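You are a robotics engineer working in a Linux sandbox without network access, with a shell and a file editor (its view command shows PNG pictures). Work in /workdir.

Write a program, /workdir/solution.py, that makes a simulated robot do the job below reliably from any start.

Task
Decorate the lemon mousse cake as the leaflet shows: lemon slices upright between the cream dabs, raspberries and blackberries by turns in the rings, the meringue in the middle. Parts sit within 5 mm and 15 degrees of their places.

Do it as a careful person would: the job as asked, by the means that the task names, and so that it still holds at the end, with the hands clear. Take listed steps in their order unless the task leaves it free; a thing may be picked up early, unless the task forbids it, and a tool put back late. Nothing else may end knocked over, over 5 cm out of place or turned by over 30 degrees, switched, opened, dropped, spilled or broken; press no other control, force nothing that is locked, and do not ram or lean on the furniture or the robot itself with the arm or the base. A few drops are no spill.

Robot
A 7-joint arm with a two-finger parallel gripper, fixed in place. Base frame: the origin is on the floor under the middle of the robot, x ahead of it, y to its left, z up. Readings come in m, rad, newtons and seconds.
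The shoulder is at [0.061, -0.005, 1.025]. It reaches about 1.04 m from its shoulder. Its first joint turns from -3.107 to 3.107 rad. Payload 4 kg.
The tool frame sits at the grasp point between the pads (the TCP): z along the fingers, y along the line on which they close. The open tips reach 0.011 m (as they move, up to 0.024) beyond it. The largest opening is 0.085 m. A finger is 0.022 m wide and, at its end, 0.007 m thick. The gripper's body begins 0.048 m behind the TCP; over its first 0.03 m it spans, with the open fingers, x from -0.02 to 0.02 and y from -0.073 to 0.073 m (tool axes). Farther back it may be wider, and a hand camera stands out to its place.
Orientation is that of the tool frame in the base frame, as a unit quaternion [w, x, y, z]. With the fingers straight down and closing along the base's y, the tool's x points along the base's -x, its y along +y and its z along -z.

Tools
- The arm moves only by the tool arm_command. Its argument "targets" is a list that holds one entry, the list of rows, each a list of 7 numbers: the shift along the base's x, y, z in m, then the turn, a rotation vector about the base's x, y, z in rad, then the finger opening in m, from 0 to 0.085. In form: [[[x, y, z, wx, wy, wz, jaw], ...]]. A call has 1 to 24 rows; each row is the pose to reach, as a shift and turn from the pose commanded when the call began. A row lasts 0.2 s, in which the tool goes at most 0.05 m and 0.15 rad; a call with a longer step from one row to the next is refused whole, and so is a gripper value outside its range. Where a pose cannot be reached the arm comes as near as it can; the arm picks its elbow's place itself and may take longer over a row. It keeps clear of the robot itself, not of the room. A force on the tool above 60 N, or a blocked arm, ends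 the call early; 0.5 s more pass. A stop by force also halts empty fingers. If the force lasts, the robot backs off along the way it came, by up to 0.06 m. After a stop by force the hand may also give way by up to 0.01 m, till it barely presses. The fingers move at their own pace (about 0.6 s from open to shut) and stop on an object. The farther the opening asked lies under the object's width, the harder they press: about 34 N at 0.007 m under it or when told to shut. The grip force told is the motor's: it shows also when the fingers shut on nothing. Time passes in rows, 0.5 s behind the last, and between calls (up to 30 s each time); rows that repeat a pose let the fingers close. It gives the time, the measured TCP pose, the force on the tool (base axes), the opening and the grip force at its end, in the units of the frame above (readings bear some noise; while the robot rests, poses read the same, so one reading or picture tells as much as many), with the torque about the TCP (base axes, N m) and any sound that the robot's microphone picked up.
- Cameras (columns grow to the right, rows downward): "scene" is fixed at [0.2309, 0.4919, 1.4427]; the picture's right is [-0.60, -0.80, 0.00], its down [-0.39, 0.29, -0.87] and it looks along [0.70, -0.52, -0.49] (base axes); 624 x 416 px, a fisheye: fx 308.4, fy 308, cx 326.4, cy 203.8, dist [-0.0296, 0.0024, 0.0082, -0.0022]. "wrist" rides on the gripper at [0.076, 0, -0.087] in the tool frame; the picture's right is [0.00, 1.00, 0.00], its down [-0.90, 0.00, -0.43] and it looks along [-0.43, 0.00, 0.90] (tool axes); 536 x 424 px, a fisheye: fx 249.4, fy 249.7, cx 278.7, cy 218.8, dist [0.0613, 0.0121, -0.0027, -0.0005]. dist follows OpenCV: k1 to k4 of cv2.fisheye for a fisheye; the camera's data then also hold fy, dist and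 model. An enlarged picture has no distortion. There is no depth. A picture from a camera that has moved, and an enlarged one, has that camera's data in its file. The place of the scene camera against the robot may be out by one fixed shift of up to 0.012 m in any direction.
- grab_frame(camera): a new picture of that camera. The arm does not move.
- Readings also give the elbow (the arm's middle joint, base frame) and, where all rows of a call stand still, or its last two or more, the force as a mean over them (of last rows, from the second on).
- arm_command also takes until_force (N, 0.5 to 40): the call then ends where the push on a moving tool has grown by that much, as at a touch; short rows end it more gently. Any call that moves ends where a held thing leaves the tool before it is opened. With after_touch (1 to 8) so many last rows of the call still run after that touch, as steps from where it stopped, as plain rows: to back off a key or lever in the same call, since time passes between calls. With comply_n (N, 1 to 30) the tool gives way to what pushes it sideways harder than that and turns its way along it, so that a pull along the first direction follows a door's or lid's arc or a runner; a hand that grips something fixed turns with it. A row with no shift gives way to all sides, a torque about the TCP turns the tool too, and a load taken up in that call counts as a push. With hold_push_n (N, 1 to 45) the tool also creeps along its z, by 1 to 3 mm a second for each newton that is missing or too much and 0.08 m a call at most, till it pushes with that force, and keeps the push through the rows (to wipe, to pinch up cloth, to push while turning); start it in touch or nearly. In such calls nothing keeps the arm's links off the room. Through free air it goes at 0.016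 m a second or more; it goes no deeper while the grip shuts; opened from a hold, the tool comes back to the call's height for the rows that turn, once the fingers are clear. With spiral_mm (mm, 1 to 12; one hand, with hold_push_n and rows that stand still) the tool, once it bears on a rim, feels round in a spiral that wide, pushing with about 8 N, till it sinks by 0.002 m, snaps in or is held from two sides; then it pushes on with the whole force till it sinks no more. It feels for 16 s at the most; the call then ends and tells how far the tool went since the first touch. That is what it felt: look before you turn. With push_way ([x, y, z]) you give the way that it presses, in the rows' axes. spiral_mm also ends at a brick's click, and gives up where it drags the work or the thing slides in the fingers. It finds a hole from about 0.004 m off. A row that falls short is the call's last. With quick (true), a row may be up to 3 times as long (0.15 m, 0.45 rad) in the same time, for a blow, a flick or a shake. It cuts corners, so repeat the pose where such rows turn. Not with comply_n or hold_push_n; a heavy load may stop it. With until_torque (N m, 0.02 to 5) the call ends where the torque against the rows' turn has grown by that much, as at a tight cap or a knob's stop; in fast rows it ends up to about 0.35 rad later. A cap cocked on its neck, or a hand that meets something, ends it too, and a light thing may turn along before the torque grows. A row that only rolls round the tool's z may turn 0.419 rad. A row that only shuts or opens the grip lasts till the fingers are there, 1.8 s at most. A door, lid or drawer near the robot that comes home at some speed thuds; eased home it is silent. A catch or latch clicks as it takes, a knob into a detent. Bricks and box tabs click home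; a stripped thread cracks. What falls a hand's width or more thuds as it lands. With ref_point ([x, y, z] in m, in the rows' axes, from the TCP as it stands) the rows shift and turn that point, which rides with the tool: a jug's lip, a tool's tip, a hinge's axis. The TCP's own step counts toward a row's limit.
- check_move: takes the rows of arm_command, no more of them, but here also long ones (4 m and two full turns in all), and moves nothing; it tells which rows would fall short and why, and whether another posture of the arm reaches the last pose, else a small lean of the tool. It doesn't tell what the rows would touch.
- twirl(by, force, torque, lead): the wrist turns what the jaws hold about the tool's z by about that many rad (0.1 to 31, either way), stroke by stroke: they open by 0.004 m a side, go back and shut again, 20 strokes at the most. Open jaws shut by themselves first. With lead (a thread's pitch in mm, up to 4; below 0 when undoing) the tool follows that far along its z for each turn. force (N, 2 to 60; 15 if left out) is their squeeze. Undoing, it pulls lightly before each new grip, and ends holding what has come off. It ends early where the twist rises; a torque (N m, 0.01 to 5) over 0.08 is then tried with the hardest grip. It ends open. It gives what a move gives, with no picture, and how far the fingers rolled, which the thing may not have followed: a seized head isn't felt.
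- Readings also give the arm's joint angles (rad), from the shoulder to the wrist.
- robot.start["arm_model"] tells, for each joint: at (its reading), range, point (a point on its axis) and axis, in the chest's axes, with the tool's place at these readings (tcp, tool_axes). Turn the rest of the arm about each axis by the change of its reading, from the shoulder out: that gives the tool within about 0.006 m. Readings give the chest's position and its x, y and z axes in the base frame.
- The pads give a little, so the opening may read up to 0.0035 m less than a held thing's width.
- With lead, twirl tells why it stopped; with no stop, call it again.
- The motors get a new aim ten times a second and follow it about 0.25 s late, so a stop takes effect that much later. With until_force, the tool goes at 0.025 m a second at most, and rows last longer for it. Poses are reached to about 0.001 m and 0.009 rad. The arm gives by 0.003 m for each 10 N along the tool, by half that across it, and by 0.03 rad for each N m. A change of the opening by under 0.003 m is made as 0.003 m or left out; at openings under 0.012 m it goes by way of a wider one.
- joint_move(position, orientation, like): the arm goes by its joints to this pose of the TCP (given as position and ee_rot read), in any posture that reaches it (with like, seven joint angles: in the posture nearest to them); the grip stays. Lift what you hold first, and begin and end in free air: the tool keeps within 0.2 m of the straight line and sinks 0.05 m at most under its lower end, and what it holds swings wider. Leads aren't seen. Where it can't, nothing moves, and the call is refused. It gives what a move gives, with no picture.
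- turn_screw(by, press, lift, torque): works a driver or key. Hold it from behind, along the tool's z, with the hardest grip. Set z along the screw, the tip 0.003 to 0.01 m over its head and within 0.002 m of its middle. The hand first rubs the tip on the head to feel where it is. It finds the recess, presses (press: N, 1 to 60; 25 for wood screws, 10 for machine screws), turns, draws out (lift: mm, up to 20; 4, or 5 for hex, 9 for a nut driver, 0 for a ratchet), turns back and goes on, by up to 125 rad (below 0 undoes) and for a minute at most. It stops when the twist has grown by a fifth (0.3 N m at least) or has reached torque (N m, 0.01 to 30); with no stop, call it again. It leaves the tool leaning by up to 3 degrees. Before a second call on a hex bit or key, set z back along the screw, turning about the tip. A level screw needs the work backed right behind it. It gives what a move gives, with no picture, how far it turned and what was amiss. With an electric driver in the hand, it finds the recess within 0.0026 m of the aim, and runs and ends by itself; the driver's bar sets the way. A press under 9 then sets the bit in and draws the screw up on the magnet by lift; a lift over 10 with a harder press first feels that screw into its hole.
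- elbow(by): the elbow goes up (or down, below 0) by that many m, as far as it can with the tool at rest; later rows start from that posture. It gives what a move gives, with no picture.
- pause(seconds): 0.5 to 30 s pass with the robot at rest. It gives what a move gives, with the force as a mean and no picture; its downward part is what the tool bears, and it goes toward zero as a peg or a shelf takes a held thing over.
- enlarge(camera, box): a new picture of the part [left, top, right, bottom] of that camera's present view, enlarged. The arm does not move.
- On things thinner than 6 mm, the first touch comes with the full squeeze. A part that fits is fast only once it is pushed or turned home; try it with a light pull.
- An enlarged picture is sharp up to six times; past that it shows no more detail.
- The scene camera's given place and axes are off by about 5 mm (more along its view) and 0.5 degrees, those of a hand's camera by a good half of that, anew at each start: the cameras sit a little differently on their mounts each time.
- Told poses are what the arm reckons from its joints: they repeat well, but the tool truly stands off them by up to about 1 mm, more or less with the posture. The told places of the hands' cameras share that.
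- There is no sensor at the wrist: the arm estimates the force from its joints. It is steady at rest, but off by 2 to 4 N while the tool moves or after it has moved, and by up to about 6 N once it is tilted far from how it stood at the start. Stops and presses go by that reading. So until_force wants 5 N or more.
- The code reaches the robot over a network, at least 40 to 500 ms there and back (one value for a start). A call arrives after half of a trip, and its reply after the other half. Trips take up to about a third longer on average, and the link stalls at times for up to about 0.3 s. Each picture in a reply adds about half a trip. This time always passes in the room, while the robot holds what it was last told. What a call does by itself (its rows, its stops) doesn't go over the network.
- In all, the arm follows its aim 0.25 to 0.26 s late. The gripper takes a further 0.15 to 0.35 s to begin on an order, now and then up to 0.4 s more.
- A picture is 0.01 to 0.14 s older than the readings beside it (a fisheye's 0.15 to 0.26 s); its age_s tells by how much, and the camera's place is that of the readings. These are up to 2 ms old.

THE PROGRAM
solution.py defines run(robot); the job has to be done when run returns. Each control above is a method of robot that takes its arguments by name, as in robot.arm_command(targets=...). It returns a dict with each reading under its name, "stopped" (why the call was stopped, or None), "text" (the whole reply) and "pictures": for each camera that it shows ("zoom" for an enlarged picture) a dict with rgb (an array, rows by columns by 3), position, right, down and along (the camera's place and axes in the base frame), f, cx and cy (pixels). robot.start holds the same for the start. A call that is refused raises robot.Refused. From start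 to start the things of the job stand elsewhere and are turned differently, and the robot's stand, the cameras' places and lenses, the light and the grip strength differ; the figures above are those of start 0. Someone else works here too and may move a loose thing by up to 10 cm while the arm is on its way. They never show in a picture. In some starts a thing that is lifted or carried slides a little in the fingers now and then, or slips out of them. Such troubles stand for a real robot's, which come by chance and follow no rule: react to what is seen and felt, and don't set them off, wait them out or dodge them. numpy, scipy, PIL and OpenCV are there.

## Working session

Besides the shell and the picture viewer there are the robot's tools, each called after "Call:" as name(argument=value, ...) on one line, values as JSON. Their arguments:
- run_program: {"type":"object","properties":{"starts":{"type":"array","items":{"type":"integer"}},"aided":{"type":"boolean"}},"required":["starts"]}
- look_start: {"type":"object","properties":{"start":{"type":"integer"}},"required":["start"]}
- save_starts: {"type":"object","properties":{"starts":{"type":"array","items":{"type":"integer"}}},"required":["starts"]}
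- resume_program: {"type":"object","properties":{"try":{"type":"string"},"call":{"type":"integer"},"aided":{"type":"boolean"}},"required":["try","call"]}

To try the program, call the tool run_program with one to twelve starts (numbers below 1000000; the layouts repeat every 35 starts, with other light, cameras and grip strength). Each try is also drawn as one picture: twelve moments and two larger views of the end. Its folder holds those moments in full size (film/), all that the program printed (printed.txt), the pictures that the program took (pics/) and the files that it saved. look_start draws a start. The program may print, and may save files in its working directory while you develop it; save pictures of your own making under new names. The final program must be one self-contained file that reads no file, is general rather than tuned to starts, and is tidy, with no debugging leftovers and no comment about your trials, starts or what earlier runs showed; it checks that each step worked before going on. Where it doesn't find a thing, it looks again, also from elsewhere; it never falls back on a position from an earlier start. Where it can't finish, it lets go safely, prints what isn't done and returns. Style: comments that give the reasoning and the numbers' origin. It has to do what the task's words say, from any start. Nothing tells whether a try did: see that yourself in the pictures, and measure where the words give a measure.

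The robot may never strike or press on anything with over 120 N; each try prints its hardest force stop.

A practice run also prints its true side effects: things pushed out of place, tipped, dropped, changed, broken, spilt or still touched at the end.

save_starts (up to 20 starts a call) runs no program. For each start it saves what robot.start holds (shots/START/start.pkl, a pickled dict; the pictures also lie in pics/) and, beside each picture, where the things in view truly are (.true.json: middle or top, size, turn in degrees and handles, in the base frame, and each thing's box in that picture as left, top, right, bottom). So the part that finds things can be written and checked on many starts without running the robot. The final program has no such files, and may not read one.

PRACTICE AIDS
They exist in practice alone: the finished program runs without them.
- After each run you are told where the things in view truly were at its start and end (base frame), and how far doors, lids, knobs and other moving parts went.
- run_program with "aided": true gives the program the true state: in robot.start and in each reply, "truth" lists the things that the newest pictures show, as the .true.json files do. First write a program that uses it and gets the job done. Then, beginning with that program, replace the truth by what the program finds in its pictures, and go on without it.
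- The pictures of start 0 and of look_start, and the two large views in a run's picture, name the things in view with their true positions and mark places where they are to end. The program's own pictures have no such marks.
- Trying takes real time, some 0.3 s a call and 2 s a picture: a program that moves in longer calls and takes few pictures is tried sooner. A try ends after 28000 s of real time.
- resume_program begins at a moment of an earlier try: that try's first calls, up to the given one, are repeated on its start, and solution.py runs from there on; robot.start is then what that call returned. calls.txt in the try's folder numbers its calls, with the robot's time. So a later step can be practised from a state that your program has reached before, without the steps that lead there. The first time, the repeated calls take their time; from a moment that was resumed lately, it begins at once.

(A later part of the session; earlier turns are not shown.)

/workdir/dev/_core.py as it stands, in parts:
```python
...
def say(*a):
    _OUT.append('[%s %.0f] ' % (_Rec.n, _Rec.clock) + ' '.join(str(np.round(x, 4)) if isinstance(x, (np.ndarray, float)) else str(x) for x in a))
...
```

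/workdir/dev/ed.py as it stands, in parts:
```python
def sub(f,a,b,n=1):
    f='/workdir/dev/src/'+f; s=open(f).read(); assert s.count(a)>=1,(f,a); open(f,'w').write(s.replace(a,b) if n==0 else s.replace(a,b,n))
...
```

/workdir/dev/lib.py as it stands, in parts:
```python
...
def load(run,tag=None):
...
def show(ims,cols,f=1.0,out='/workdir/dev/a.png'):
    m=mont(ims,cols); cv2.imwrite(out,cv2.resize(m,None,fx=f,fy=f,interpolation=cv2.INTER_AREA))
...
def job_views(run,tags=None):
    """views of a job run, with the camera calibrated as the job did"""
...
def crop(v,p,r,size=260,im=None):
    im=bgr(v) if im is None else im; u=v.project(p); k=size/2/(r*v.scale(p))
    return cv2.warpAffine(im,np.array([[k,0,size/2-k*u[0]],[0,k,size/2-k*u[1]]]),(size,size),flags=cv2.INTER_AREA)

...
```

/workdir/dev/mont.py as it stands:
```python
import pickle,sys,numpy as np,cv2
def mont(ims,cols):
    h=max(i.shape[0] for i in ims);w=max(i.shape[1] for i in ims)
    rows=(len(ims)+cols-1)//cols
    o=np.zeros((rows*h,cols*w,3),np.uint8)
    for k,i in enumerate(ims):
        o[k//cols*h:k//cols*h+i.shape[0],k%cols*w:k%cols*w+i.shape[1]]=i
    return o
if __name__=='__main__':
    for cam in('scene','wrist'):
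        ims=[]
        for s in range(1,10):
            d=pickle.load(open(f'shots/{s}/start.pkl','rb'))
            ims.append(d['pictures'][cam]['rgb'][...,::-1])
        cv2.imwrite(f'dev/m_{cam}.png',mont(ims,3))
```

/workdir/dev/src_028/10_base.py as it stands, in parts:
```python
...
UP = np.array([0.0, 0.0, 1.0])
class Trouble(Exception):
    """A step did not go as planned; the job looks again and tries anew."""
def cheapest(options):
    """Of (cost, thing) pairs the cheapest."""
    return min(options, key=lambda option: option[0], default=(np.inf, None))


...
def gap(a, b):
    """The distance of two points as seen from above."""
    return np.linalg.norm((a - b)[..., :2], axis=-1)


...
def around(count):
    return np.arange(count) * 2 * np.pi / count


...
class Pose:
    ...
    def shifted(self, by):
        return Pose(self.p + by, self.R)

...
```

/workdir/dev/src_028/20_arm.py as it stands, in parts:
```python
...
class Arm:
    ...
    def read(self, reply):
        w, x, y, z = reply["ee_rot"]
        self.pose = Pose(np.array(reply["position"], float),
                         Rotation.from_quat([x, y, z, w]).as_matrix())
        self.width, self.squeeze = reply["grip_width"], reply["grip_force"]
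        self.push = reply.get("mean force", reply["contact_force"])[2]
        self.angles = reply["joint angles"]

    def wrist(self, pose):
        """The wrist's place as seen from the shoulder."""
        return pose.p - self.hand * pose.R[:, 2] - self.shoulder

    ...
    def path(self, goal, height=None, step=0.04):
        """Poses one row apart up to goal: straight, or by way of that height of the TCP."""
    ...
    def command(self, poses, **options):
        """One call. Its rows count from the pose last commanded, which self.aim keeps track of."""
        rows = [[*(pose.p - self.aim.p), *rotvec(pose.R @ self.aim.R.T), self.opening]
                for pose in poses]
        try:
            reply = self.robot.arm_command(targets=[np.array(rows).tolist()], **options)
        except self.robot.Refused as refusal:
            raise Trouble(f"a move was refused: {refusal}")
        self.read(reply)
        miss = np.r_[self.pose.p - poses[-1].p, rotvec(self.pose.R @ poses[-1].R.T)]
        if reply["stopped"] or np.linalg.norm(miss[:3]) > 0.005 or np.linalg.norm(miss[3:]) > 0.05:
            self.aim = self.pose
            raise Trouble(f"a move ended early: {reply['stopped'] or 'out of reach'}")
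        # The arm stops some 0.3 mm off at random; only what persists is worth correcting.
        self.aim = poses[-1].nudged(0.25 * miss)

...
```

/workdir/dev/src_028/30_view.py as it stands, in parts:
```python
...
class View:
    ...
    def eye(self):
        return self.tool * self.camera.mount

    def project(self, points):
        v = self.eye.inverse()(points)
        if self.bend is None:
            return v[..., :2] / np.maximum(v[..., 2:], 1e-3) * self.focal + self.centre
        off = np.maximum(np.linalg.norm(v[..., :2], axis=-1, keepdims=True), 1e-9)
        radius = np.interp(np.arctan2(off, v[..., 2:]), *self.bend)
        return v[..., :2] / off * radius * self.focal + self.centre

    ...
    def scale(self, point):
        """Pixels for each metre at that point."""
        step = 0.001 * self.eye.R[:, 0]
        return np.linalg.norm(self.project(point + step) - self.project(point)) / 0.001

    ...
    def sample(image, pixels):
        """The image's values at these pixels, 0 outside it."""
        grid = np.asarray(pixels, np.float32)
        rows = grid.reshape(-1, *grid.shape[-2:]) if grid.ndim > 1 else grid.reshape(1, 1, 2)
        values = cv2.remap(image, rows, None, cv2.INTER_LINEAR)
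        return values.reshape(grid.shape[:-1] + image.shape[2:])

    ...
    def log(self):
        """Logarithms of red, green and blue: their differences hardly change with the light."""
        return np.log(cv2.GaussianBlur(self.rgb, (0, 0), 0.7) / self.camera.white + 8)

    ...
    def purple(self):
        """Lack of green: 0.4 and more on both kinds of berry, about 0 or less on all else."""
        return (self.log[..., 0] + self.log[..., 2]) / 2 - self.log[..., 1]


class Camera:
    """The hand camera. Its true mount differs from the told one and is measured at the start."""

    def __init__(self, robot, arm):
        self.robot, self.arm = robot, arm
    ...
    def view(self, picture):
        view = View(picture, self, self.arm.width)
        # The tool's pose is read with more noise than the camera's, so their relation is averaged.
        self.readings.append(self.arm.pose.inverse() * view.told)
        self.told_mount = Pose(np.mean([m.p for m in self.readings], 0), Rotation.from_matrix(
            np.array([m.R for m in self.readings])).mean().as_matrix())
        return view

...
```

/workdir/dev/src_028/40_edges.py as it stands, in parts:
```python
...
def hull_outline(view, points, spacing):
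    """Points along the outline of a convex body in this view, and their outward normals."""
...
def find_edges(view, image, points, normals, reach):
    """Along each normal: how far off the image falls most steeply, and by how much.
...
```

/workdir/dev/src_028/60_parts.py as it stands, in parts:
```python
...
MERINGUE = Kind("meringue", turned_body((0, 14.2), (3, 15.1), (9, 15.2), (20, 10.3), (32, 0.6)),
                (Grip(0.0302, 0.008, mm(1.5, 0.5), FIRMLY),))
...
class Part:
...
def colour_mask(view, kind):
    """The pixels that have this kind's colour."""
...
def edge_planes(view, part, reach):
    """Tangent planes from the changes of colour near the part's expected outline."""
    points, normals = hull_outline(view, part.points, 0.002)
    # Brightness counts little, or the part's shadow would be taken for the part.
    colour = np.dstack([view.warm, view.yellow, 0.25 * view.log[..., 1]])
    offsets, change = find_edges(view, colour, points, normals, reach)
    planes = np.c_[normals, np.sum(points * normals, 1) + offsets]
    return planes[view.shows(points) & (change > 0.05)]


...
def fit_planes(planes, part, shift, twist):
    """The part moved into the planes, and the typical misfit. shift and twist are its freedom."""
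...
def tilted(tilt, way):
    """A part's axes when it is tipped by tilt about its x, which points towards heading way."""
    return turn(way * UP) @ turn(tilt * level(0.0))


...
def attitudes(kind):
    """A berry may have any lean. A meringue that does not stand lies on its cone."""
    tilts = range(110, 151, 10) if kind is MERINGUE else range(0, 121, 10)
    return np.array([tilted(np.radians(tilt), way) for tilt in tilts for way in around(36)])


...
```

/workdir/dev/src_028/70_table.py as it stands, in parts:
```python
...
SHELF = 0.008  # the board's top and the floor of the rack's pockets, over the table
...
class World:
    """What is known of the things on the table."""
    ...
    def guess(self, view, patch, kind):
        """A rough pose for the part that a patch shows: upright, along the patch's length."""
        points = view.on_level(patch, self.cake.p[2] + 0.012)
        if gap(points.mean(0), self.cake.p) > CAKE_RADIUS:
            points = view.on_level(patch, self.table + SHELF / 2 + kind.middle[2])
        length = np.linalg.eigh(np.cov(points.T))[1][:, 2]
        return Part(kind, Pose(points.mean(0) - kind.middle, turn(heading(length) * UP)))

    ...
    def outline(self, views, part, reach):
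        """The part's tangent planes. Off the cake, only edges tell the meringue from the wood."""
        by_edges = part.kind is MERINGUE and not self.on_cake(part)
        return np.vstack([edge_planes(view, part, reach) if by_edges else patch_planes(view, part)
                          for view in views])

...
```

```bash
cd /workdir && for s in 43 44 45; do echo == $s; grep -h "locate meringue\|raw tilt meringue\|upright z" runs/029_start$s/out.txt | head -36 | cut -c1-130; done; sed -n '/^\[9[0-9] /,/^\[17[0-9] /p' runs/029_start43/out.txt | grep -v "raw\|locate\|upright" | head -40 | cut -c1-150
```

```text
== 43
[17 34]    upright z 8.9841 0.6089
[17 34]    raw tilt meringue 0 err [-0.3 -0.6  0.9] t0
[17 34] locate meringue [0.804  0.1744 0.7479] tilt 0 misfit 0.6148 99 err [-0.  -0.6 -0.1] t0
[44 77]    upright z 9.5977 0.6209
[44 77]    raw tilt meringue 0 err [-1.1 -0.1  1.5] t0
[44 77] locate meringue [0.8054 0.1699 0.7479] tilt 0 misfit 0.6288 99 err [-0.6 -0.1 -0.1] t0
[76 130]    upright z 4.0 nan
[76 130]    raw tilt meringue 0 err [ 112.4 -142.5    8.9] t124
[76 130] locate meringue [0.7994 0.1715 0.7399] tilt 0 misfit nan 0 err [ 112.4 -142.5    4.9] t124
[82 140]    upright z 11.128 1.1756
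[82 140]    raw tilt meringue 0 err [-18.8 -38.1  16. ] t124
[82 140] locate meringue [0.6684 0.2762 0.7479] tilt 0 misfit 1.1791 46 err [-18.6 -37.8  12.9] t124
[88 154]    upright z 2.9124 1.2382
[88 154]    raw tilt meringue 0 err [-13.2 -16.8   7.8] t124
[88 154] locate meringue [0.6752 0.2968 0.7399] tilt 0 misfit 1.2768 37 err [-11.8 -17.2   4.9] t124
[106 190]    upright z 25.7014 1.2843
[106 190]    raw tilt meringue 131 err [-304.4  320.4   16.2] t124
[106 190] locate meringue [0.3878 0.6234 0.7777] tilt 131 misfit 1.1667 62 err [-304.4  320.4   16.2] t124
[115 208]    upright z 3.46 1.2872
[115 208]    raw tilt meringue 0 err [-17.9 -36.3   8.3] t124
[115 208] locate meringue [0.6698 0.2779 0.7399] tilt 0 misfit 1.3088 44 err [-17.2 -36.1   4.9] t124
[121 218]    upright z 41.0934 1.2189
[121 218]    raw tilt meringue 130 err [-300.1  309.3   38.2] t124
[121 218] locate meringue [0.3794 0.6331 0.7994] tilt 130 misfit 1.1917 77 err [-300.1  309.3   38.2] t124
[763 1295]    upright z 39.4396 1.1348
[763 1295]    raw tilt meringue 130 err [-290.5  314.2   37.9] t124
[763 1295] locate meringue [0.3871 0.6288 0.7991] tilt 130 misfit 1.0905 50 err [-290.5  314.2   37.9] t124
[772 1316]    upright z 5.9384 1.2727
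[772 1316]    raw tilt meringue 0 err [-301.3  327.3   10.8] t124
[772 1316] locate meringue [0.3822 0.6308 0.7479] tilt 0 misfit 1.2727 41 err [-301.8  326.8   12.9] t124
[782 1333]    upright z 37.594 1.3785
[782 1333]    raw tilt meringue 137 err [-288.4  313.2   39.2] t124
[782 1333] locate meringue [0.3882 0.6251 0.802 ] tilt 137 misfit 1.0679 52 err [-288.4  313.2   39.2] t124
[795 1360]    upright z 21.9515 1.0781
[795 1360]    raw tilt meringue 88 err [-279.5  327.3   17.1] t124
[795 1360] locate meringue [0.3905 0.6236 0.7674] tilt 88 misfit 1.0371 53 err [-279.5  327.3   17.1] t124
== 44
[20 50]    upright z 8.736 0.6309
[20 50]    raw tilt meringue 0 err [0.8 0.9 2.1] t0
[20 50] locate meringue [0.734  0.176  0.7493] tilt 0 misfit 0.6251 99 err [1.  1.  1.3] t0
[47 87]    upright z 4.0 nan
[47 87]    raw tilt meringue 0 err [ 127.5 -149.6    5.3] t0
[47 87] locate meringue [0.7275 0.1804 0.7493] tilt 0 misfit nan 0 err [ 127.5 -149.6    9.3] t0
[53 96]    upright z -2.1516 1.3163
[53 96]    raw tilt meringue 0 err [  1.5 -89.6  -0.8] t0
[53 96] locate meringue [0.6009 0.2405 0.7413] tilt 0 misfit 1.3384 51 err [  0.9 -89.5   1.3] t0
[59 105]    upright z 0.7452 0.9794
[59 105]    raw tilt meringue 0 err [-0.   1.8  2.1] t0
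[59 105] locate meringue [0.5999 0.3317 0.7413] tilt 0 misfit 0.9741 91 err [-0.1  1.7  1.3] t0
[86 141]    upright z 3.4976 1.0638
[86 141]    raw tilt meringue 0 err [ 42.  -51.7 -78.2] t0
[86 141] locate meringue [0.5955 0.3303 0.7413] tilt 0 misfit 1.1586 35 err [ 41.5 -50.7 -81.7] t0
[163 243]    upright z 8.8614 1.3229
[163 243]    raw tilt meringue 0 err [ 130.6 -290.4  -72.8] t0
[163 243] locate meringue [0.6848 0.0905 0.7493] tilt 0 misfit 1.3077 68 err [ 130.8 -290.5  -73.7] t0
[169 251]    upright z 21.8785 1.3015
[169 251]    raw tilt meringue 113 err [-218.   177.9  -68.8] t0
[169 251] locate meringue [0.3215 0.5564 0.7763] tilt 113 misfit 1.1317 71 err [-218.   177.9  -68.8] t0
[202 293]    upright z 31.6877 1.2782
[202 293]    raw tilt meringue 143 err [-267.2  208.5  -61.9] t0
[202 293] locate meringue [0.2786 0.5948 0.7898] tilt 143 misfit 1.045 67 err [-267.2  208.5  -61.9] t0
[810 1194]    upright z -22.1682 1.129
[810 1194]    raw tilt meringue 149 err [ 69.6 -62.7 -98.4] t124
[810 1194] locate meringue [0.6113 0.3443 0.7443] tilt 149 misfit 0.8704 33 err [ 69.6 -62.7 -98.4] t124
[816 1202]    upright z -39.2068 1.1423
[816 1202]    raw tilt meringue 154 err [  62.4  -62.9 -125. ] t124
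[816 1202] locate meringue [0.6036 0.3337 0.7184] tilt 154 misfit 1.0172 39 err [  62.4  -62.9 -125. ] t124
[822 1212]    upright z 4.1285 1.1294
[822 1212]    raw tilt meringue 0 err [ 60.7 -72.  -67.6] t124
[822 1212] locate meringue [0.5951 0.3275 0.7493] tilt 0 misfit 1.1697 28 err [ 59.1 -73.5 -63.7] t124
[828 1221]    upright z 3.9762 1.0688
[828 1221]    raw tilt meringue 0 err [ 66.  -66.1 -67.7] t124
[828 1221] locate meringue [0.6024 0.3368 0.7413] tilt 0 misfit 1.1621 38 err [ 66.4 -64.2 -71.7] t124
== 45
[17 33]    upright z 10.346 0.6007
[17 33]    raw tilt meringue 0 err [0.2 0.  2.6] t0
[17 33] locate meringue [0.6258 0.2049 0.7482] tilt 0 misfit 0.6653 96 err [ 0.8 -0.1  0.2] t0
[44 73]    upright z 4.0 nan
[44 73]    raw tilt meringue 0 err [ 108.1 -133.3    9.2] t124
[44 73] locate meringue [0.6211 0.2077 0.7482] tilt 0 misfit nan 0 err [ 108.1 -133.3   13.2] t124
[50 83]    upright z 7.9443 0.9189
[50 83]    raw tilt meringue 0 err [-2.6  4.7 13.2] t124
[50 83] locate meringue [0.5104 0.3457 0.7482] tilt 0 misfit 0.9199 76 err [-2.6  4.7 13.2] t124
[59 101]    upright z 5.7894 0.9317
[59 101]    raw tilt meringue 0 err [-2.5  4.7 11. ] t124
[59 101] locate meringue [0.511  0.3459 0.7482] tilt 0 misfit 0.9873 85 err [-2.   4.9 13.2] t124
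[87 141]    upright z 1.3892 1.0867
[87 141]    raw tilt meringue 0 err [-10.7 -28.8  -3.4] t37
[87 141] locate meringue [0.5156 0.3541 0.7402] tilt 0 misfit 1.112 13 err [-10.4 -28.9  -4.8] t37
[97 157]    upright z 11.3105 1.117
[97 157]    raw tilt meringue 0 err [  94.2 -173.     6.5] t37
[97 157] locate meringue [0.6223 0.2119 0.7482] tilt 0 misfit 1.1222 10 err [  96.3 -171.1    3.2] t37
[107 174]    upright z 13.6104 0.6529
[107 174]    raw tilt meringue 110 err [ -1.6 -28.    0.5] t37
[107 174] locate meringue [0.5319 0.342  0.7671] tilt 110 misfit 0.975 11 err [ -1.6 -28.    0.5] t37
[117 191]    upright z 4.0 nan
[117 191]    raw tilt meringue 0 err [  95.1 -175.3   -0.8] t37
[117 191] locate meringue [0.6211 0.2077 0.7482] tilt 0 misfit nan 0 err [  95.1 -175.3    3.2] t37
[127 208]    upright z 0.8577 0.9118
[127 208]    raw tilt meringue 0 err [ -7.5 -29.   -3.9] t37
[127 208] locate meringue [0.5186 0.3542 0.7402] tilt 0 misfit 0.9274 13 err [ -7.4 -28.8  -4.8] t37
[137 226]    upright z -4.8764 0.9248
[137 226]    raw tilt meringue 76 err [ 103.8 -155.2  -17.5] t37
[137 226] locate meringue [0.6143 0.2279 0.7397] tilt 76 misfit 0.6136 33 err [ 103.8 -155.2  -17.5] t37
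[706 1152]    upright z 4.1451 1.0835
[706 1152]    raw tilt meringue 0 err [  96.5 -155.9   -0.6] t37
[706 1152] locate meringue [0.6217 0.2271 0.7482] tilt 0 misfit 1.0578 20 err [  95.7 -155.9    3.2] t37
[716 1171]    upright z 1.7725 1.0878
[716 1171]    raw tilt meringue 0 err [  97.  -155.7   -3. ] t37
[716 1171] locate meringue [0.6235 0.2272 0.7402] tilt 0 misfit 1.0989 20 err [  97.5 -155.8   -4.8] t37
[90 158] survey [0.5812 0.3994 0.8179] [0, 6, 3, 3] strays 0 placed 0 board True rack True leaflet True
[90 158] choose 1.5649 [0.5951 0.417  0.8299]
[94 168] TROUBLE the meringue is not where it seemed at [0.502  0.488  0.9569] side meringue
[94 168] --- 6
[96 171] survey [0.5811 0.3995 0.8179] [0, 6, 3, 3] strays 0 placed 0 board True rack True leaflet True
[96 171] choose 1.5692 [0.5252 0.3725 0.8299]
[100 180] TROUBLE the meringue is not where it seemed at [0.5701 0.316  0.965 ] side meringue
[100 180] --- 7
[102 183] survey [0.5812 0.3997 0.8179] [0, 6, 3, 3] strays 0 placed 0 board True rack True leaflet True
[102 183] choose 1.6254 [0.3855 0.6356 0.7583]
[106 190] grasp False grip 0 cost 5.5353 anew 0.0909 held [-9.9282  0.     18.2264] lean 16.2385
[108 195] hover 43 2.0021 err [-304.4  320.4   16.2] t124
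[108 195] TROUBLE the meringue has been moved at [0.3713 0.6286 0.8322] hover meringue
[109 197] --- 8
[111 201] survey [0.5816 0.3995 0.8179] [0, 6, 3, 3] strays 0 placed 0 board True rack True leaflet True
[111 201] choose 1.8347 [0.6684 0.2762 0.7623]
[115 208] TROUBLE the meringue is not where it seemed at [0.5053 0.3126 0.9055] B meringue
[115 208] --- 9
[117 212] survey [0.5813 0.3995 0.8179] [0, 6, 3, 3] strays 0 placed 0 board True rack True leaflet True
[117 212] choose 1.9254 [0.3831 0.6333 0.7683]
[121 218] grasp False grip 0 cost 1.9134 anew 0.1315 held [-7.8252  0.     23.8897] lean 51.6018
[123 226] hover 33 1.5222 err [-300.1  309.3   38.2] t124
[123 226] refit err [-300.1  309.3   38.2] t124
[129 236] close 0.0298 0.0304 [0.0, 0.1, 0.0, 0.0]
[134 243] close 0.0298 0.0304 [0.0, 0.1, 0.1, 0.0]
[139 250] close 0.0296 0.0291 [0.0, 0.1, 0.0, 0.0]
[144 258] close 0.0294 0.0291 [0.0, 0.1, 0.1, 0.1]
[149 265] close 0.0291 0.0291 [0.0, 0.1, 0.0, 0.0]
[154 271] close 0.0287 0.0291 [0.0, 0.0, 0.0, 0.0]
[159 278] close 0.0282 0.0285 [0.1, 0.0, 0.1, 0.2]
[164 285] close 0.0277 0.0272 [0.0, 0.1, 0.1, 0.0]
[169 292] close 0.0272 0.0272 [0.0, 0.1, 0.1, 0.1]
[169 292] TROUBLE the fingers found nothing at [0.394  0.6146 0.8086] hover meringue
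[178 302] LOST [([0.687, 0.314, 0.751], 124)] [0.3941 0.6146 0.8086]
```

```bash
cd /workdir/dev && cat > t_dist.py <<'E'
import glob,pickle,numpy as np,collections
n=0
for r in sorted(glob.glob('/workdir/runs/0*')):
    try: L=pickle.load(open(r+'/log.pkl','rb')); out=open(r+'/out.txt').read()
    except: continue
    if not isinstance(L,list) or not L or 'reply' not in L[0]: continue
    drops=[int(l[1:].split()[0]) for l in out.split('\n') if 'DROP' in l or 'left the tool' in l or 'no longer' in l or 'push ' in l]
    prev={}; ev=[]; tools=[]; n+=1
    for e in L:
        rep=e['reply']
        if 'position' in rep: tools.append((e['n'],np.array(rep['position'])))
        T=rep.get('truth')
        if not T: continue
        by=collections.defaultdict(list)
        for t in T: by[t['name']].append(np.array(t['centre']))
        for k,P in by.items():
            full={'lemon slice':6,'raspberry':3,'blackberry':3}.get(k,1)
            if len(P)!=full: continue
            if k in prev:
                n0,Q=prev[k]
                gone=[q for q in Q if min(np.linalg.norm(q-p) for p in P)>.008]; new=[p for p in P if min(np.linalg.norm(q-p) for q in Q)>.008]
                near=lambda q:any(np.linalg.norm(q-t)<.035 for m,t in tools if n0-1<=m<=e['n'])
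                for q in gone:
                    if not near(q) and new and not any(n0-3<=d<=e['n']+3 for d in drops):
                        p=min(new,key=lambda p:np.linalg.norm(p-q)); ev.append('%s@%d-%d d%.0f dz%.0f'%(k[:9],n0,e['n'],np.linalg.norm(p-q)*1e3,(p-q)[2]*1e3))
            prev[k]=(e['n'],P)
    if ev: print(r[14:],ev[:5],len(ev))
print(n)
E
./py t_dist.py | cut -c1-220
```

```text
015_start1 ['raspberry@231-232 d66 dz0'] 1
016_start17 ['raspberry@337-338 d52 dz0'] 1
016_start2 ['toasted m@17-18 d70 dz0'] 1
016_start9 ['raspberry@281-282 d59 dz0'] 1
018_start12 ['lemon mou@26-27 d98 dz0'] 1
018_start18 ['raspberry@290-291 d81 dz0'] 1
018_start7 ['toasted m@17-18 d56 dz0'] 1
019_start25 ['blackberr@316-317 d96 dz0'] 1
022_start16 ['lemon mou@19-20 d93 dz0'] 1
025_start22 ['lemon mou@28-29 d68 dz0'] 1
027_start33 ['lemon mou@19-20 d75 dz0'] 1
029_start44 ['toasted m@705-706 d28 dz-9'] 1
88
```

```bash
cd /workdir/dev && cat > t_dist2.py <<'E'
import pickle,numpy as np
for r,a in (('016_start2',17),('018_start7',17),('015_start1',231),('018_start18',290),('019_start25',316)):
    L=pickle.load(open(f'/workdir/runs/{r}/log.pkl','rb'))
    T=[(e['n'],e['reply']['truth']) for e in L if e['reply'].get('truth')]
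    b=[t for n,t in T if n<=a][-1]; c=[t for n,t in T if n>a][0]
    print(r)
    for nm in('meringue','raspberry','blackberry','board'):
        print('  ',nm,[t['centre'] for t in b if nm in t['name']],'->',[t['centre'] for t in c if nm in t['name']])
E
./py t_dist2.py | cut -c1-220; cat > t_v.py <<'E'
from lib import *
ims=[]
for r in('016_start2','018_start7'):
    fs=sorted(glob.glob(f'/workdir/runs/{r}/pics/*wrist.png'))
    S=[f for f in fs if 8<int(os.path.basename(f)[:3])<26]
    print([os.path.basename(f) for f in S])
    ims+=[cv2.imread(f) for f in S[-2:]]
show(ims,2)
E
./py t_v.py
```

```text
016_start2
   meringue [[0.769, 0.069, 0.764]] -> [[0.7, 0.078, 0.764]]
   raspberry [[0.713, 0.11, 0.759], [0.741, 0.171, 0.75], [0.68, 0.145, 0.759]] -> [[0.713, 0.11, 0.759], [0.741, 0.171, 0.75], [0.68, 0.145, 0.759]]
   blackberry [[0.774, 0.143, 0.75], [0.599, 0.095, 0.753], [0.636, 0.062, 0.753]] -> [[0.774, 0.143, 0.75], [0.599, 0.095, 0.753], [0.636, 0.062, 0.753]]
   board [[0.72, 0.083, 0.744]] -> [[0.72, 0.083, 0.744]]
018_start7
   meringue [[0.769, -0.002, 0.764]] -> [[0.734, 0.042, 0.764]]
   raspberry [[0.69, -0.01, 0.759], [0.693, -0.068, 0.751], [0.835, -0.037, 0.75]] -> [[0.69, -0.01, 0.759], [0.693, -0.068, 0.751], [0.835, -0.037, 0.75]]
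   blackberry [[0.653, 0.069, 0.761], [0.666, 0.14, 0.75], [0.734, 0.098, 0.753]] -> [[0.653, 0.069, 0.761], [0.666, 0.14, 0.75], [0.734, 0.098, 0.753]]
   board [[0.72, 0.013, 0.744]] -> [[0.72, 0.013, 0.744]]
015_start1
   meringue [[0.585, 0.346, 0.834]] -> [[0.585, 0.346, 0.834]]
   raspberry [[0.733, 0.139, 0.759], [0.844, 0.053, 0.751], [0.881, 0.096, 0.751]] -> [[0.757, 0.077, 0.759], [0.844, 0.053, 0.751], [0.881, 0.096, 0.751]]
   blackberry [[0.663, 0.104, 0.753], [0.635, 0.139, 0.753], [0.73, 0.213, 0.761]] -> [[0.663, 0.104, 0.753], [0.635, 0.139, 0.753], [0.73, 0.213, 0.761]]
   board [[0.755, 0.119, 0.744]] -> [[0.755, 0.119, 0.744]]
018_start18
   meringue [[0.427, 0.413, 0.834]] -> [[0.427, 0.413, 0.834]]
   raspberry [[0.376, 0.357, 0.829], [0.66, 0.108, 0.751], [0.691, 0.271, 0.759]] -> [[0.376, 0.357, 0.829], [0.729, 0.066, 0.751], [0.691, 0.271, 0.759]]
   blackberry [[0.561, 0.201, 0.753], [0.632, 0.284, 0.761], [0.556, 0.286, 0.753]] -> [[0.561, 0.201, 0.753], [0.632, 0.284, 0.761], [0.556, 0.286, 0.753]]
   board [[0.661, 0.23, 0.744]] -> [[0.661, 0.23, 0.744]]
019_start25
   meringue [[0.543, 0.251, 0.834]] -> [[0.543, 0.251, 0.834]]
   raspberry [[0.824, -0.059, 0.749], [0.723, -0.025, 0.759], [0.902, -0.013, 0.751]] -> [[0.824, -0.059, 0.749], [0.723, -0.025, 0.759], [0.902, -0.013, 0.751]]
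   blackberry [[0.703, 0.031, 0.761], [0.587, 0.034, 0.753], [0.654, -0.016, 0.753]] -> [[0.785, -0.019, 0.761], [0.587, 0.034, 0.753], [0.654, -0.016, 0.753]]
   board [[0.72, 0.013, 0.744]] -> [[0.72, 0.013, 0.744]]
['015_wrist.png', '017_wrist.png']
['015_wrist.png', '017_wrist.png']
```

```bash
cd /workdir/dev && cat > t_v.py <<'E'
from lib import *
ims=[]
for r in('029_start43','029_start44','029_start45'):
    cam,V,cake=job_views(r,('A meringue','B meringue','side meringue','survey'))
    k=0;s=0;last=None
    for v in V:
        T=[t for t in v.truth if 'meringue' in t['name']]
        if not T: continue
        c=np.array(T[0]['centre']); u=v.project(c)
        if not(T[0]['tilt']>5 or c[2]<.76): continue
        if not(np.all(u>30) and np.all(u<v.size-30)): continue
        key=(v.tag,tuple(c.round(2)))
        if key==last or key in globals().setdefault('seen',set()): continue
        seen.add(key); im=crop(v,c,.045,220); cv2.putText(im,'%s %d %s t%d'%(r[-2:],v.n,v.tag[:6],T[0]['tilt']),(2,14),0,.45,(255,255,255),1); ims.append(im)
print(len(ims)); show(ims[:24],6)
E
./py t_v.py
```

```text
22
```

View /workdir/dev/a.png

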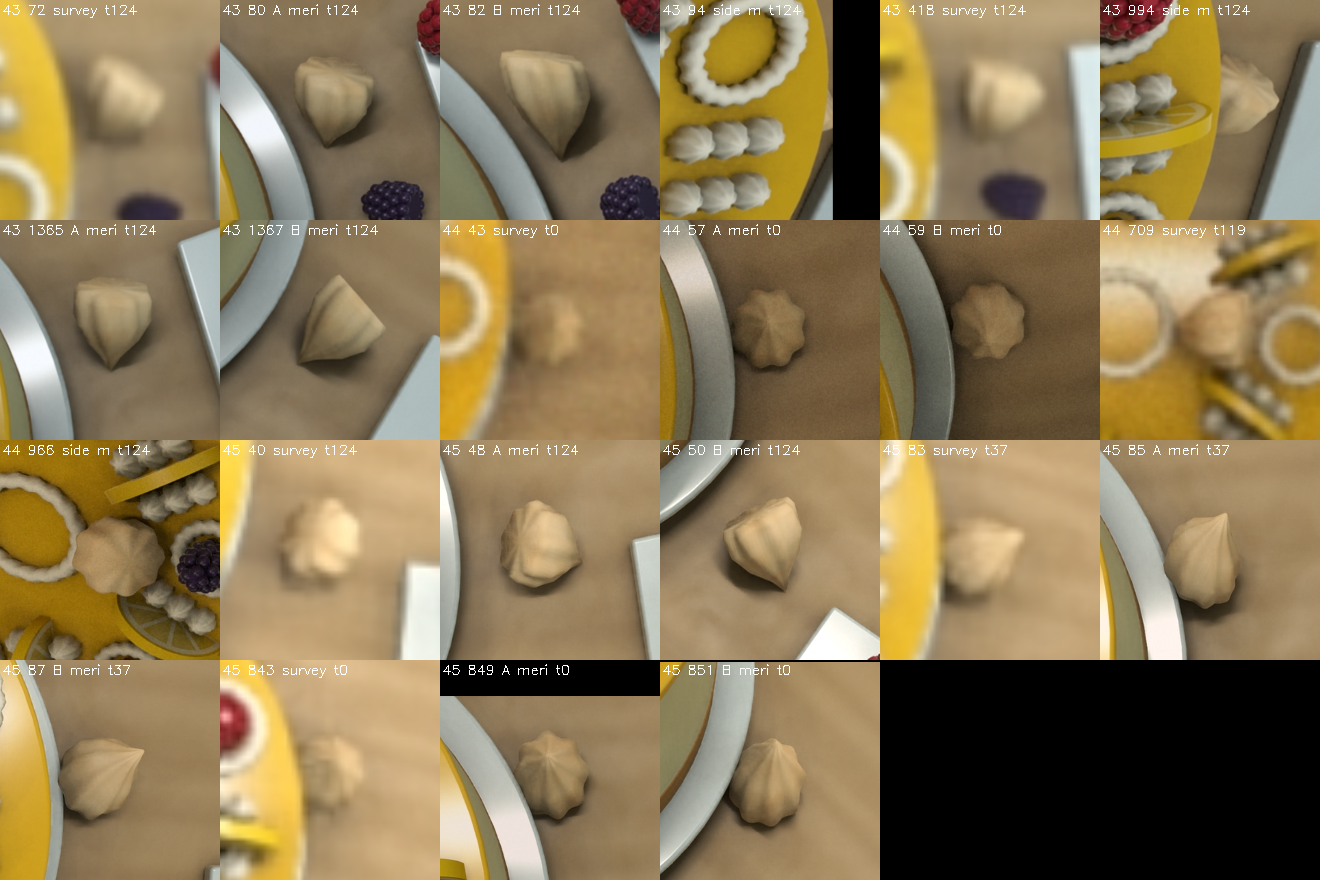

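```bash
cd /workdir/dev && cat > t_mset.py <<'E'
from lib import *
import re
S=[]
for run in sorted(os.path.basename(r) for r in glob.glob('/workdir/runs/*') if os.path.basename(r)[:3] in('019','025','028','029')):
    out=open(f'/workdir/runs/{run}/out.txt').read()
    ch=[(int(m.group(1)),np.array(m.group(2).split(),float)) for m in re.finditer(r'\[(\d+) \d+\] choose \S+ \[([^\]]*)\]',out)]
    try: cam,V,cake=job_views(run,('A meringue','B meringue'))
    except Exception as e: print(run,'skip'); continue
    L=pickle.load(open(f'/workdir/runs/{run}/log.pkl','rb'))
    T=[(e['n'],t) for e in L for t in e['reply'].get('truth') or () if 'meringue' in t['name']]
    seen=set()
    for a,b in zip(V,V[1:]):
        if a.tag[0]=='A' and b.tag[0]=='B':
            g=[c for n,c in ch if n<a.n]
            if not g: continue
            t=min(T,key=lambda x:abs(x[0]-b.n))[1]; key=(tuple(g[-1].round(2)),tuple(np.round(t['centre'],2)))
            if key in seen: continue
            seen.add(key)
            for v in(a,b): v.rgb=v.rgb.astype(np.uint8); v.truth=None
            cam.robot=cam.arm=cam.lens=None
            S.append((run,b.n,[a,b],g[-1],cake,t))
pickle.dump(S,open('mset.pkl','wb')); print(len(S))
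E
./py t_mset.py; ls -la mset.pkl
```

```text
86
-rw-r--r-- 1 agent agent 149267842 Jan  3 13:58 mset.pkl
```

```bash
cd /workdir/dev && cat > t_ms.py <<'E'
from lib import *
import time
S=pickle.load(open('mset.pkl','rb'))
def trace(views,guess,floors):
    kind=guess.kind
    ticks=np.arange(-15,16)*0.002
    shifts=np.stack(np.meshgrid(ticks,ticks,0),-1).reshape(-1,1,3)
    images=[(cv2.GaussianBlur(np.dstack([v.warm,v.yellow,0.25*v.log[...,1]]),(0,0),0.0004*v.scale(guess.middle)),np.float32(colour_mask(v,kind))*v.free) for v in views]
    options=[]
    for R,z in product([np.eye(3)]+[tilted(2.16,w) for w in around(24)],floors):
        foot=np.r_[(guess.middle-R@kind.middle)[:2],z-(kind.body@R.T)[:,2].min()]
        part,score=Part(kind,Pose(foot,R)),0
        for v,(col,mask) in zip(views,images):
            p,n=hull_outline(v,part.points,0.003)
            i,o=(v.project(p+shifts+by*n) for by in(-0.0015,0.0015))
            score+=(np.minimum(np.linalg.norm(v.sample(col,i)-v.sample(col,o),axis=-1)/CL,1)*v.sample(mask,i)).mean(1)/2
        options.append((-score.max(),Part(kind,part.pose.shifted(shifts[score.argmax(),0]))))
    return cheapest(options)
CL=float(sys.argv[1])
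for run,n,views,g,cake,t in S:
    for v in views: v.rgb=v.rgb.astype(np.float32)
    w=World(cake,np.zeros(3)); t0=time.time()
    s,p=trace(views,Part(MERINGUE,Pose(g-MERINGUE.middle,np.eye(3))),(w.table,w.table+SHELF))
    c=np.array(t['centre']); e=(p.pose(.016*UP)-c)*1e3
    print(run[1:3],run[9:],n,'guess off %3.0f'%(gap(g,c)*1e3),'t%d'%t['tilt'],'-> %.2f t%d'%(-s,np.degrees(p.tilt)),np.round(e) if np.linalg.norm(e)<60 else 'far')
    for v in views: v.__dict__.clear()
print(time.time()-t0)
E
./py t_ms.py 0.1 | sort -k6,6n | awk '{printf "%s | ", $0} NR%2==0{print ""}' | sed 's/guess off//g; s/  */ /g'
```

```text
0.4823417663574219 | 25 21 16 1 t0 -> 0.89 t0 [ 1. -1. 1.] | 
25 24 17 1 t0 -> 0.92 t0 [1. 1. 0.] | 29 43 17 1 t0 -> 0.92 t0 [ 1. 0. -0.] | 
29 45 17 1 t0 -> 0.88 t123 [ 7. 4. -13.] | 25 22 17 2 t0 -> 0.95 t0 [ 1. -1. 1.] | 
28 37 16 2 t0 -> 0.89 t0 [0. 1. 1.] | 28 39 17 2 t0 -> 0.88 t0 [1. 1. 0.] | 
28 40 17 2 t0 -> 0.88 t123 [ 8. -3. -13.] | 28 55 17 2 t0 -> 0.88 t0 [1. 1. 0.] | 
29 43 44 2 t0 -> 0.95 t0 [ 0. -0. -0.] | 29 46 16 2 t0 -> 0.88 t0 [-0. -2. 0.] | 
29 46 43 2 t0 -> 0.90 t0 [ 0. -0. 0.] | 29 47 17 2 t0 -> 0.88 t123 [ 7. -3. -13.] | 
19 8 20 3 t0 -> 0.96 t0 [-0. -1. 0.] | 25 26 17 3 t0 -> 0.95 t0 [0. 1. 0.] | 
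25 27 17 3 t0 -> 0.93 t0 [1. 0. 1.] | 28 38 17 3 t0 -> 0.90 t0 [0. 2. 1.] | 
28 42 17 3 t0 -> 0.88 t123 [ 7. 1. -13.] | 29 44 20 3 t0 -> 0.99 t0 [1. 1. 1.] | 
19 25 16 4 t0 -> 0.91 t123 [ 6. -3. -13.] | 29 48 16 4 t0 -> 0.92 t123 [ 6. -2. -13.] | 
19 7 17 5 t0 -> 0.97 t0 [-1. -0. 0.] | 29 45 59 5 t124 -> 0.83 t123 [ 0. -0. 0.] | 
29 44 59 8 t0 -> 0.90 t0 [0. 1. 1.] | 29 43 1367 10 t124 -> 0.82 t123 [-0. -1. -0.] | 
25 20 16 12 t0 -> 0.93 t0 [ 0. -0. 0.] | 29 45 50 14 t124 -> 0.86 t123 [-1. -2. 0.] | 
29 43 88 19 t124 -> 0.67 t123 [-3. -7. 8.] | 25 20 52 20 t0 -> 0.95 t0 [ 0. -0. 0.] | 
29 43 1549 28 t124 -> 0.84 t123 [-1. -1. -0.] | 29 45 835 30 t36 -> 0.86 t123 [ -3. 8. -10.] | 
29 43 82 38 t124 -> 0.80 t0 [ 1. -5. 13.] | 29 45 87 40 t37 -> 0.61 t123 [-10. -8. -2.] | 
29 45 851 52 t0 -> 0.61 t123 [ 1. -13. 3.] | 29 44 86 63 t0 -> 0.56 t123 far | 
29 45 891 64 t0 -> 0.53 t123 [-24. -31. -5.] | 25 20 32 79 t0 -> 0.48 t123 far | 
25 20 159 83 t0 -> 0.45 t123 far | 29 44 843 89 t124 -> 0.52 t123 far | 
29 44 1407 90 t124 -> 0.50 t123 far | 29 44 53 91 t0 -> 0.41 t123 far | 
29 44 1417 92 t124 -> 0.54 t123 far | 29 44 810 92 t124 -> 0.56 t123 far | 
29 44 828 94 t124 -> 0.54 t123 far | 29 45 44 172 t124 -> 0.44 t123 far | 
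29 44 978 173 t124 -> 0.41 t123 far | 29 43 1377 176 t124 -> 0.33 t123 far | 
29 43 76 181 t124 -> 0.33 t123 far | 29 45 706 186 t37 -> 0.38 t123 far | 
29 44 47 197 t0 -> 0.38 t123 far | 29 45 97 199 t37 -> 0.46 t123 far | 
29 45 921 202 t0 -> 0.37 t123 far | 29 45 911 217 t0 -> 0.34 t123 far | 
29 44 1512 228 t124 -> 0.38 t123 far | 29 44 1506 238 t124 -> 0.38 t123 far | 
29 44 1577 240 t124 -> 0.34 t123 far | 29 44 867 256 t124 -> 0.39 t123 far | 
29 44 948 267 t124 -> 0.39 t123 far | 29 44 882 271 t124 -> 0.34 t123 far | 
29 44 988 292 t124 -> 0.31 t123 far | 29 44 169 293 t0 -> 0.43 t123 far | 
19 7 46 308 t0 -> 0.00 t0 far | 19 8 49 314 t0 -> 0.00 t0 far | 
29 44 888 314 t124 -> 0.21 t123 far | 29 44 163 316 t0 -> 0.54 t123 far | 
29 44 1225 317 t124 -> 0.36 t123 far | 29 44 1211 318 t124 -> 0.24 t123 far | 
29 44 1365 318 t124 -> 0.42 t123 far | 19 25 45 336 t0 -> 0.00 t0 far | 
29 44 202 339 t0 -> 0.38 t123 far | 29 44 998 341 t124 -> 0.41 t123 far | 
29 44 1113 342 t124 -> 0.40 t123 far | 29 44 1004 343 t124 -> 0.41 t123 far | 
29 43 1563 348 t124 -> 0.36 t123 far | 29 43 1002 351 t124 -> 0.37 t123 far | 
29 43 931 357 t124 -> 0.31 t123 far | 29 43 1672 428 t124 -> 0.30 t123 far | 
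29 43 1199 430 t124 -> 0.33 t123 far | 29 43 2137 430 t124 -> 0.33 t123 far | 
29 43 866 431 t124 -> 0.34 t123 far | 29 43 1764 434 t124 -> 0.35 t123 far | 
29 43 763 437 t124 -> 0.25 t123 far | 29 43 2220 439 t124 -> 0.35 t123 far | 
29 43 106 441 t124 -> 0.40 t123 far | 29 43 121 441 t124 -> 0.38 t123 far | 
29 43 772 446 t124 -> 0.19 t123 far | 
```

```bash
cd /workdir/dev && cat > t_ms.py <<'E'
from lib import *
import time
S=pickle.load(open('mset.pkl','rb'))
def clarity(views,part,band,shifts=np.zeros((1,3))):
    score=0
    for v in views:
        p,n=hull_outline(v,part.points,0.002)
        i,o=(v.project(p+shifts[:,None]+by*n) for by in(-band,band))
        score+=(np.minimum(np.linalg.norm(v.sample(v.col,i)-v.sample(v.col,o),axis=-1)/CL,1)*v.sample(v.mask,i)).mean(1)/2
    return score
def trace(views,guess,floors):
    kind=guess.kind
    ticks=np.arange(-20,21)*0.002
    shifts=np.stack(np.meshgrid(ticks,ticks,0),-1).reshape(-1,3)
    for v in views: v.col=cv2.GaussianBlur(np.dstack([v.warm,v.yellow,LW*v.log[...,1]]),(0,0),0.0003*v.scale(guess.middle)); v.mask=np.float32(colour_mask(v,kind))*v.free
    options=[]
    for R,z in product([np.eye(3)]+[tilted(t,w) for t,k in((0.6,8),(2.16,18)) for w in around(k)],floors):
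        foot=np.r_[(guess.middle-R@kind.middle)[:2],z-(kind.body@R.T)[:,2].min()]
        score=clarity(views,Part(kind,Pose(foot,R)),0.0015,shifts)
        options.append((-score.max(),Part(kind,Pose(foot+shifts[score.argmax()],R))))
    fits=[]
    for _,part in sorted(options,key=lambda o:o[0])[:12]:
        for reach in(0.003,0.002):
            planes=np.vstack([edge_planes(v,part,reach) for v in views])
            if len(planes)>5: part,_=fit_planes(planes,part,[0.003,0.003,0.001],[0.1*(not part.upright)]*3)
        fits.append((-clarity(views,part,0.0006)[0],part))
    return cheapest(fits)
CL=float(sys.argv[1]); LW=float(sys.argv[2]); far=[]
for run,n,views,g,cake,t in S:
    c=np.array(t['centre'])
    if gap(g,c)>.1 and len(far)>14: continue
    for v in views: v.rgb=v.rgb.astype(np.float32)
    w=World(cake,np.zeros(3)); t0=time.time()
    s,p=trace(views,Part(MERINGUE,Pose(g-MERINGUE.middle,np.eye(3))),(w.table,w.table+SHELF))
    e=(p.pose(.016*UP)-c)*1e3
    if gap(g,c)>.06: far.append(round(-s,2))
    else: print(run[1:3],run[9:],n,'%3.0f'%(gap(g,c)*1e3),'t%d'%t['tilt'],'-> %.2f t%d'%(-s,np.degrees(p.tilt)),np.round(e).astype(int))
    for v in views: v.__dict__.clear()
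print(*sorted(far)[-6:],'%.1fs'%(time.time()-t0))
E
./py t_ms.py 0.1 0.25 2>&1 | sort -k4,4n | awk '{printf "%s | ", $0} NR%3==0{print ""}' | sed 's/  */ /g'
```

```text
0.39 0.43 0.47 0.47 0.49 0.51 1.7s | 25 21 16 1 t0 -> 0.62 t139 [ 4 4 -15] | 25 24 17 1 t0 -> 0.62 t31 [-3 -4 -1] | 
29 43 17 1 t0 -> 0.62 t27 [-5 -1 0] | 29 45 17 1 t0 -> 0.66 t34 [-5 1 -1] | 25 22 17 2 t0 -> 0.65 t25 [ 1 -5 -1] | 
28 37 16 2 t0 -> 0.62 t148 [ 5 1 -16] | 28 39 17 2 t0 -> 0.60 t7 [-1 1 0] | 28 40 17 2 t0 -> 0.65 t136 [ 7 -2 -15] | 
28 55 17 2 t0 -> 0.61 t150 [ 4 -2 -17] | 29 43 44 2 t0 -> 0.60 t140 [ 5 -2 -16] | 29 46 16 2 t0 -> 0.65 t148 [ 1 -6 -18] | 
29 46 43 2 t0 -> 0.64 t31 [-5 2 -2] | 29 47 17 2 t0 -> 0.63 t149 [ 5 1 -16] | 19 8 20 3 t0 -> 0.68 t29 [-3 4 -2] | 
25 26 17 3 t0 -> 0.69 t137 [ 4 6 -17] | 25 27 17 3 t0 -> 0.65 t31 [-2 5 0] | 28 38 17 3 t0 -> 0.70 t140 [ 6 2 -17] | 
28 42 17 3 t0 -> 0.67 t136 [ 4 5 -16] | 29 44 20 3 t0 -> 0.68 t134 [ 5 6 -14] | 19 25 16 4 t0 -> 0.69 t137 [ 3 5 -15] | 
29 48 16 4 t0 -> 0.67 t137 [ 4 6 -16] | 19 7 17 5 t0 -> 0.65 t19 [-3 3 -1] | 29 45 59 5 t124 -> 0.72 t130 [ 0 -1 -2] | 
29 44 59 8 t0 -> 0.69 t0 [0 2 2] | 29 43 1367 10 t124 -> 0.73 t125 [ 0 0 -1] | 25 20 16 12 t0 -> 0.65 t135 [ 4 4 -15] | 
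29 45 50 14 t124 -> 0.75 t128 [ 0 -1 -1] | 29 43 88 19 t124 -> 0.56 t125 [-1 0 1] | 25 20 52 20 t0 -> 0.69 t24 [-2 -4 -1] | 
29 43 1549 28 t124 -> 0.68 t127 [ 0 -1 -1] | 29 45 835 30 t36 -> 0.71 t35 [0 0 0] | 29 43 82 38 t124 -> 0.63 t125 [0 0 0] | 
29 45 87 40 t37 -> 0.64 t142 [ -7 -3 -14] | 29 45 851 52 t0 -> 0.63 t145 [ -4 -2 -13] | 
```

```bash
cd /workdir && for x in 015_start1:138 016_start17:138 016_start4:168 016_start4:211 018_start13:97 018_start25:165 025_start21:162 025_start22:203 025_start22:266 028_start37:234 028_start38:100 029_start44:263 029_start44:427 029_start46:188; do r=${x%:*}; n=${x#*:}; echo $x $(grep "^\[$n " runs/$r/out.txt | grep TROUBLE | sed 's/.*TROUBLE//; s/a move ended early: //; s/the commanded pose is now the measured one//' | cut -c1-110) "<-" $(grep -B1 "^\[$n .*TROUBLE" runs/$r/out.txt | head -1 | cut -c1-30); done
```

```text
015_start1:138 stopped in row 4: the held thing left the tool; <- [137 203] closed err [ 0.8 -0.
016_start17:138 stopped in row 3: the held thing left the tool; <- [137 165] closed err [ 0.9 0.
016_start4:168 stopped in row 7: the held thing left the tool; <- [167 210] put [-33.5 -58.02
016_start4:211 stopped in row 4: the held thing left the tool; <- [210 270] put [-33.5 -58.02
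018_start13:97 stopped in row 4: the held thing left the tool; at [0.3972 0.5292 0.8274] hover lemon slice <- [96 153] closed err [-0.5 -0.3
018_start25:165 stopped in row 5: the held thing left the tool; at [0.3325 0.4064 0.8272] hover lemon slice <- [164 265] closed err [-0.7 -0.
025_start21:162 stopped in row 6: the held thing left the tool; at [0.3562 0.4562 0.8904] hover lemon slice <- [161 292] put 6 heading -77.92
025_start22:203 stopped in row 4: the held thing left the tool; at [0.2557 0.5127 0.8276] hover lemon slice <- [202 346] closed err [ 0.1 -0.
025_start22:266 stopped in row 9: the held thing left the tool; at [0.3737 0.4032 0.8936] hover lemon slice <- [265 455] put 1 heading -3.087
028_start37:234 stopped in row 4: the held thing left the tool; at [0.3081 0.5395 0.8274] hover lemon slice <- [233 391] closed err [ 0.6 -0.
028_start38:100 stopped in row 7: the held thing left the tool; at [0.4762 0.433 0.8924] hover lemon slice <- [99 153] put 5 heading 40.1999
029_start44:263 stopped in row 5: the held thing left the tool; at [0.2922 0.5834 0.8282] hover lemon slice <- [262 389] closed err [0. 1.
029_start44:427 stopped in row 4: the held thing left the tool; at [0.2914 0.582 0.8274] hover lemon slice <- [426 635] closed err [0.2 0.7
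029_start46:188 stopped in row 5: the held thing left the tool; at [0.3273 0.4752 0.8272] hover lemon slice <- [187 323] closed err [ 1. -1.
```

```bash
cd /workdir/dev && cat > e2.py <<'E'
from ed import *
sub('30_view.py','''        return (self.log[..., 0] + self.log[..., 2]) / 2 - self.log[..., 1]
''','''        return (self.log[..., 0] + self.log[..., 2]) / 2 - self.log[..., 1]

    @cached_property
    def tint(self):
        """For finding outlines. Brightness counts little, or a shadow would pass for the part."""
        return np.dstack([self.warm, self.yellow, 0.25 * self.log[..., 1]])
''')
sub('60_parts.py','''    # Brightness counts little, or the part's shadow would be taken for the part.
    colour = np.dstack([view.warm, view.yellow, 0.25 * view.log[..., 1]])
    offsets, change = find_edges(view, colour, points, normals, reach)
''','''    offsets, change = find_edges(view, view.tint, points, normals, reach)
''')
s=open('/workdir/dev/src/60_parts.py').read().rstrip('\n')+'''


def outline_shown(view, part, band, shifts=np.zeros((1, 3))):
    """For each shift of the part: the share of its outline where its colour changes within band."""
    points, normals = hull_outline(view, part.points, 0.002)
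    inner, outer = (view.project(points + shifts[:, None] + by * normals) for by in (-band, band))
    tint = cv2.GaussianBlur(view.tint, (0, 0), 0.0003 * view.scale(part.middle))
    change = np.linalg.norm(view.sample(tint, inner) - view.sample(tint, outer), axis=-1)
    coloured = view.sample(colour_mask(view, part.kind) * view.free, inner)
    return np.mean(np.minimum(change / 0.1, 1) * coloured, 1)


def trace_meringue(views, near, floors):
    """The meringue, standing, leaning or lying within 40 mm of a point, by its faint outline."""
    shifts = np.array(list(product(np.arange(-20, 21) * 0.002, np.arange(-20, 21) * 0.002, [0])))
    leans = [tilted(tilt, way) for tilt, ways in ((0, 1), (0.6, 8), (2.16, 18)) for way in around(ways)]
    guesses, fits = [], []
    for R, floor in product(leans, floors):
        pose = Pose(np.r_[(near - R @ MERINGUE.middle)[:2], floor - (MERINGUE.body @ R[2]).min()], R)
        shown = sum(outline_shown(view, Part(MERINGUE, pose), 0.0015, shifts) for view in views)
        guesses.append((shown.max(), Part(MERINGUE, pose.shifted(shifts[shown.argmax()]))))
    for _, part in sorted(guesses, key=lambda guess: guess[0])[-12:]:
        for reach in (0.003, 0.002):
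            planes = np.vstack([edge_planes(view, part, reach) for view in views])
            part, _ = fit_planes(planes, part, [0.003, 0.003, 0.001], [0.1 * (not part.upright)] * 3)
        # Seen from its tip it is a star, which the round model meets less well.
        shown = np.mean([outline_shown(view, part, 0.0006) for view in views]) + 0.15 * part.upright
        fits.append((-shown, part))
    shown, part = cheapest(fits)
    say('   trace', -shown)  #DBG
    if -shown < 0.55:  # the meringue gives 0.6 to 0.8, other things up to 0.5
        raise Trouble("the meringue is not where it seemed")
    return part
'''
open('/workdir/dev/src/60_parts.py','w').write(s+'\n\n')
E
./py e2.py; cat > t_ms.py <<'E'
from lib import *
import time
S=pickle.load(open('mset.pkl','rb')); far=[]
for run,n,views,g,cake,t in S:
    c=np.array(t['centre'])
    for v in views: v.rgb=v.rgb.astype(np.float32)
    w=World(cake,np.zeros(3)); t0=time.time()
    try: p=trace_meringue(views,g,(w.table,w.table+SHELF))
    except Trouble: p=None
    s=float(_core._OUT[-1].split()[-1])
    if gap(g,c)>.06: far.append(round(s,2))
    else: print(run[1:3],run[9:],n,'%3.0f'%(gap(g,c)*1e3),'t%d'%t['tilt'],'-> %.2f'%s,*(('t%d'%np.degrees(p.tilt),np.round((p.pose(.016*UP)-c)*1e3).astype(int)) if p else ()))
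    for v in views: v.__dict__.clear()
print(*sorted(far)[-9:],'%.1fs'%(time.time()-t0))
E
./py t_ms.py 2>&1 | sort -k4,4n | awk '{printf "%s | ", $0} NR%3==0{print ""}' | sed 's/  */ /g'
```

```text
 ^^^^^ | s=float(_core._OUT[-1].split()[-1]) | NameError: name '_core' is not defined | 
Traceback (most recent call last): | File "/workdir/dev/t_ms.py", line 10, in <module> | 
```

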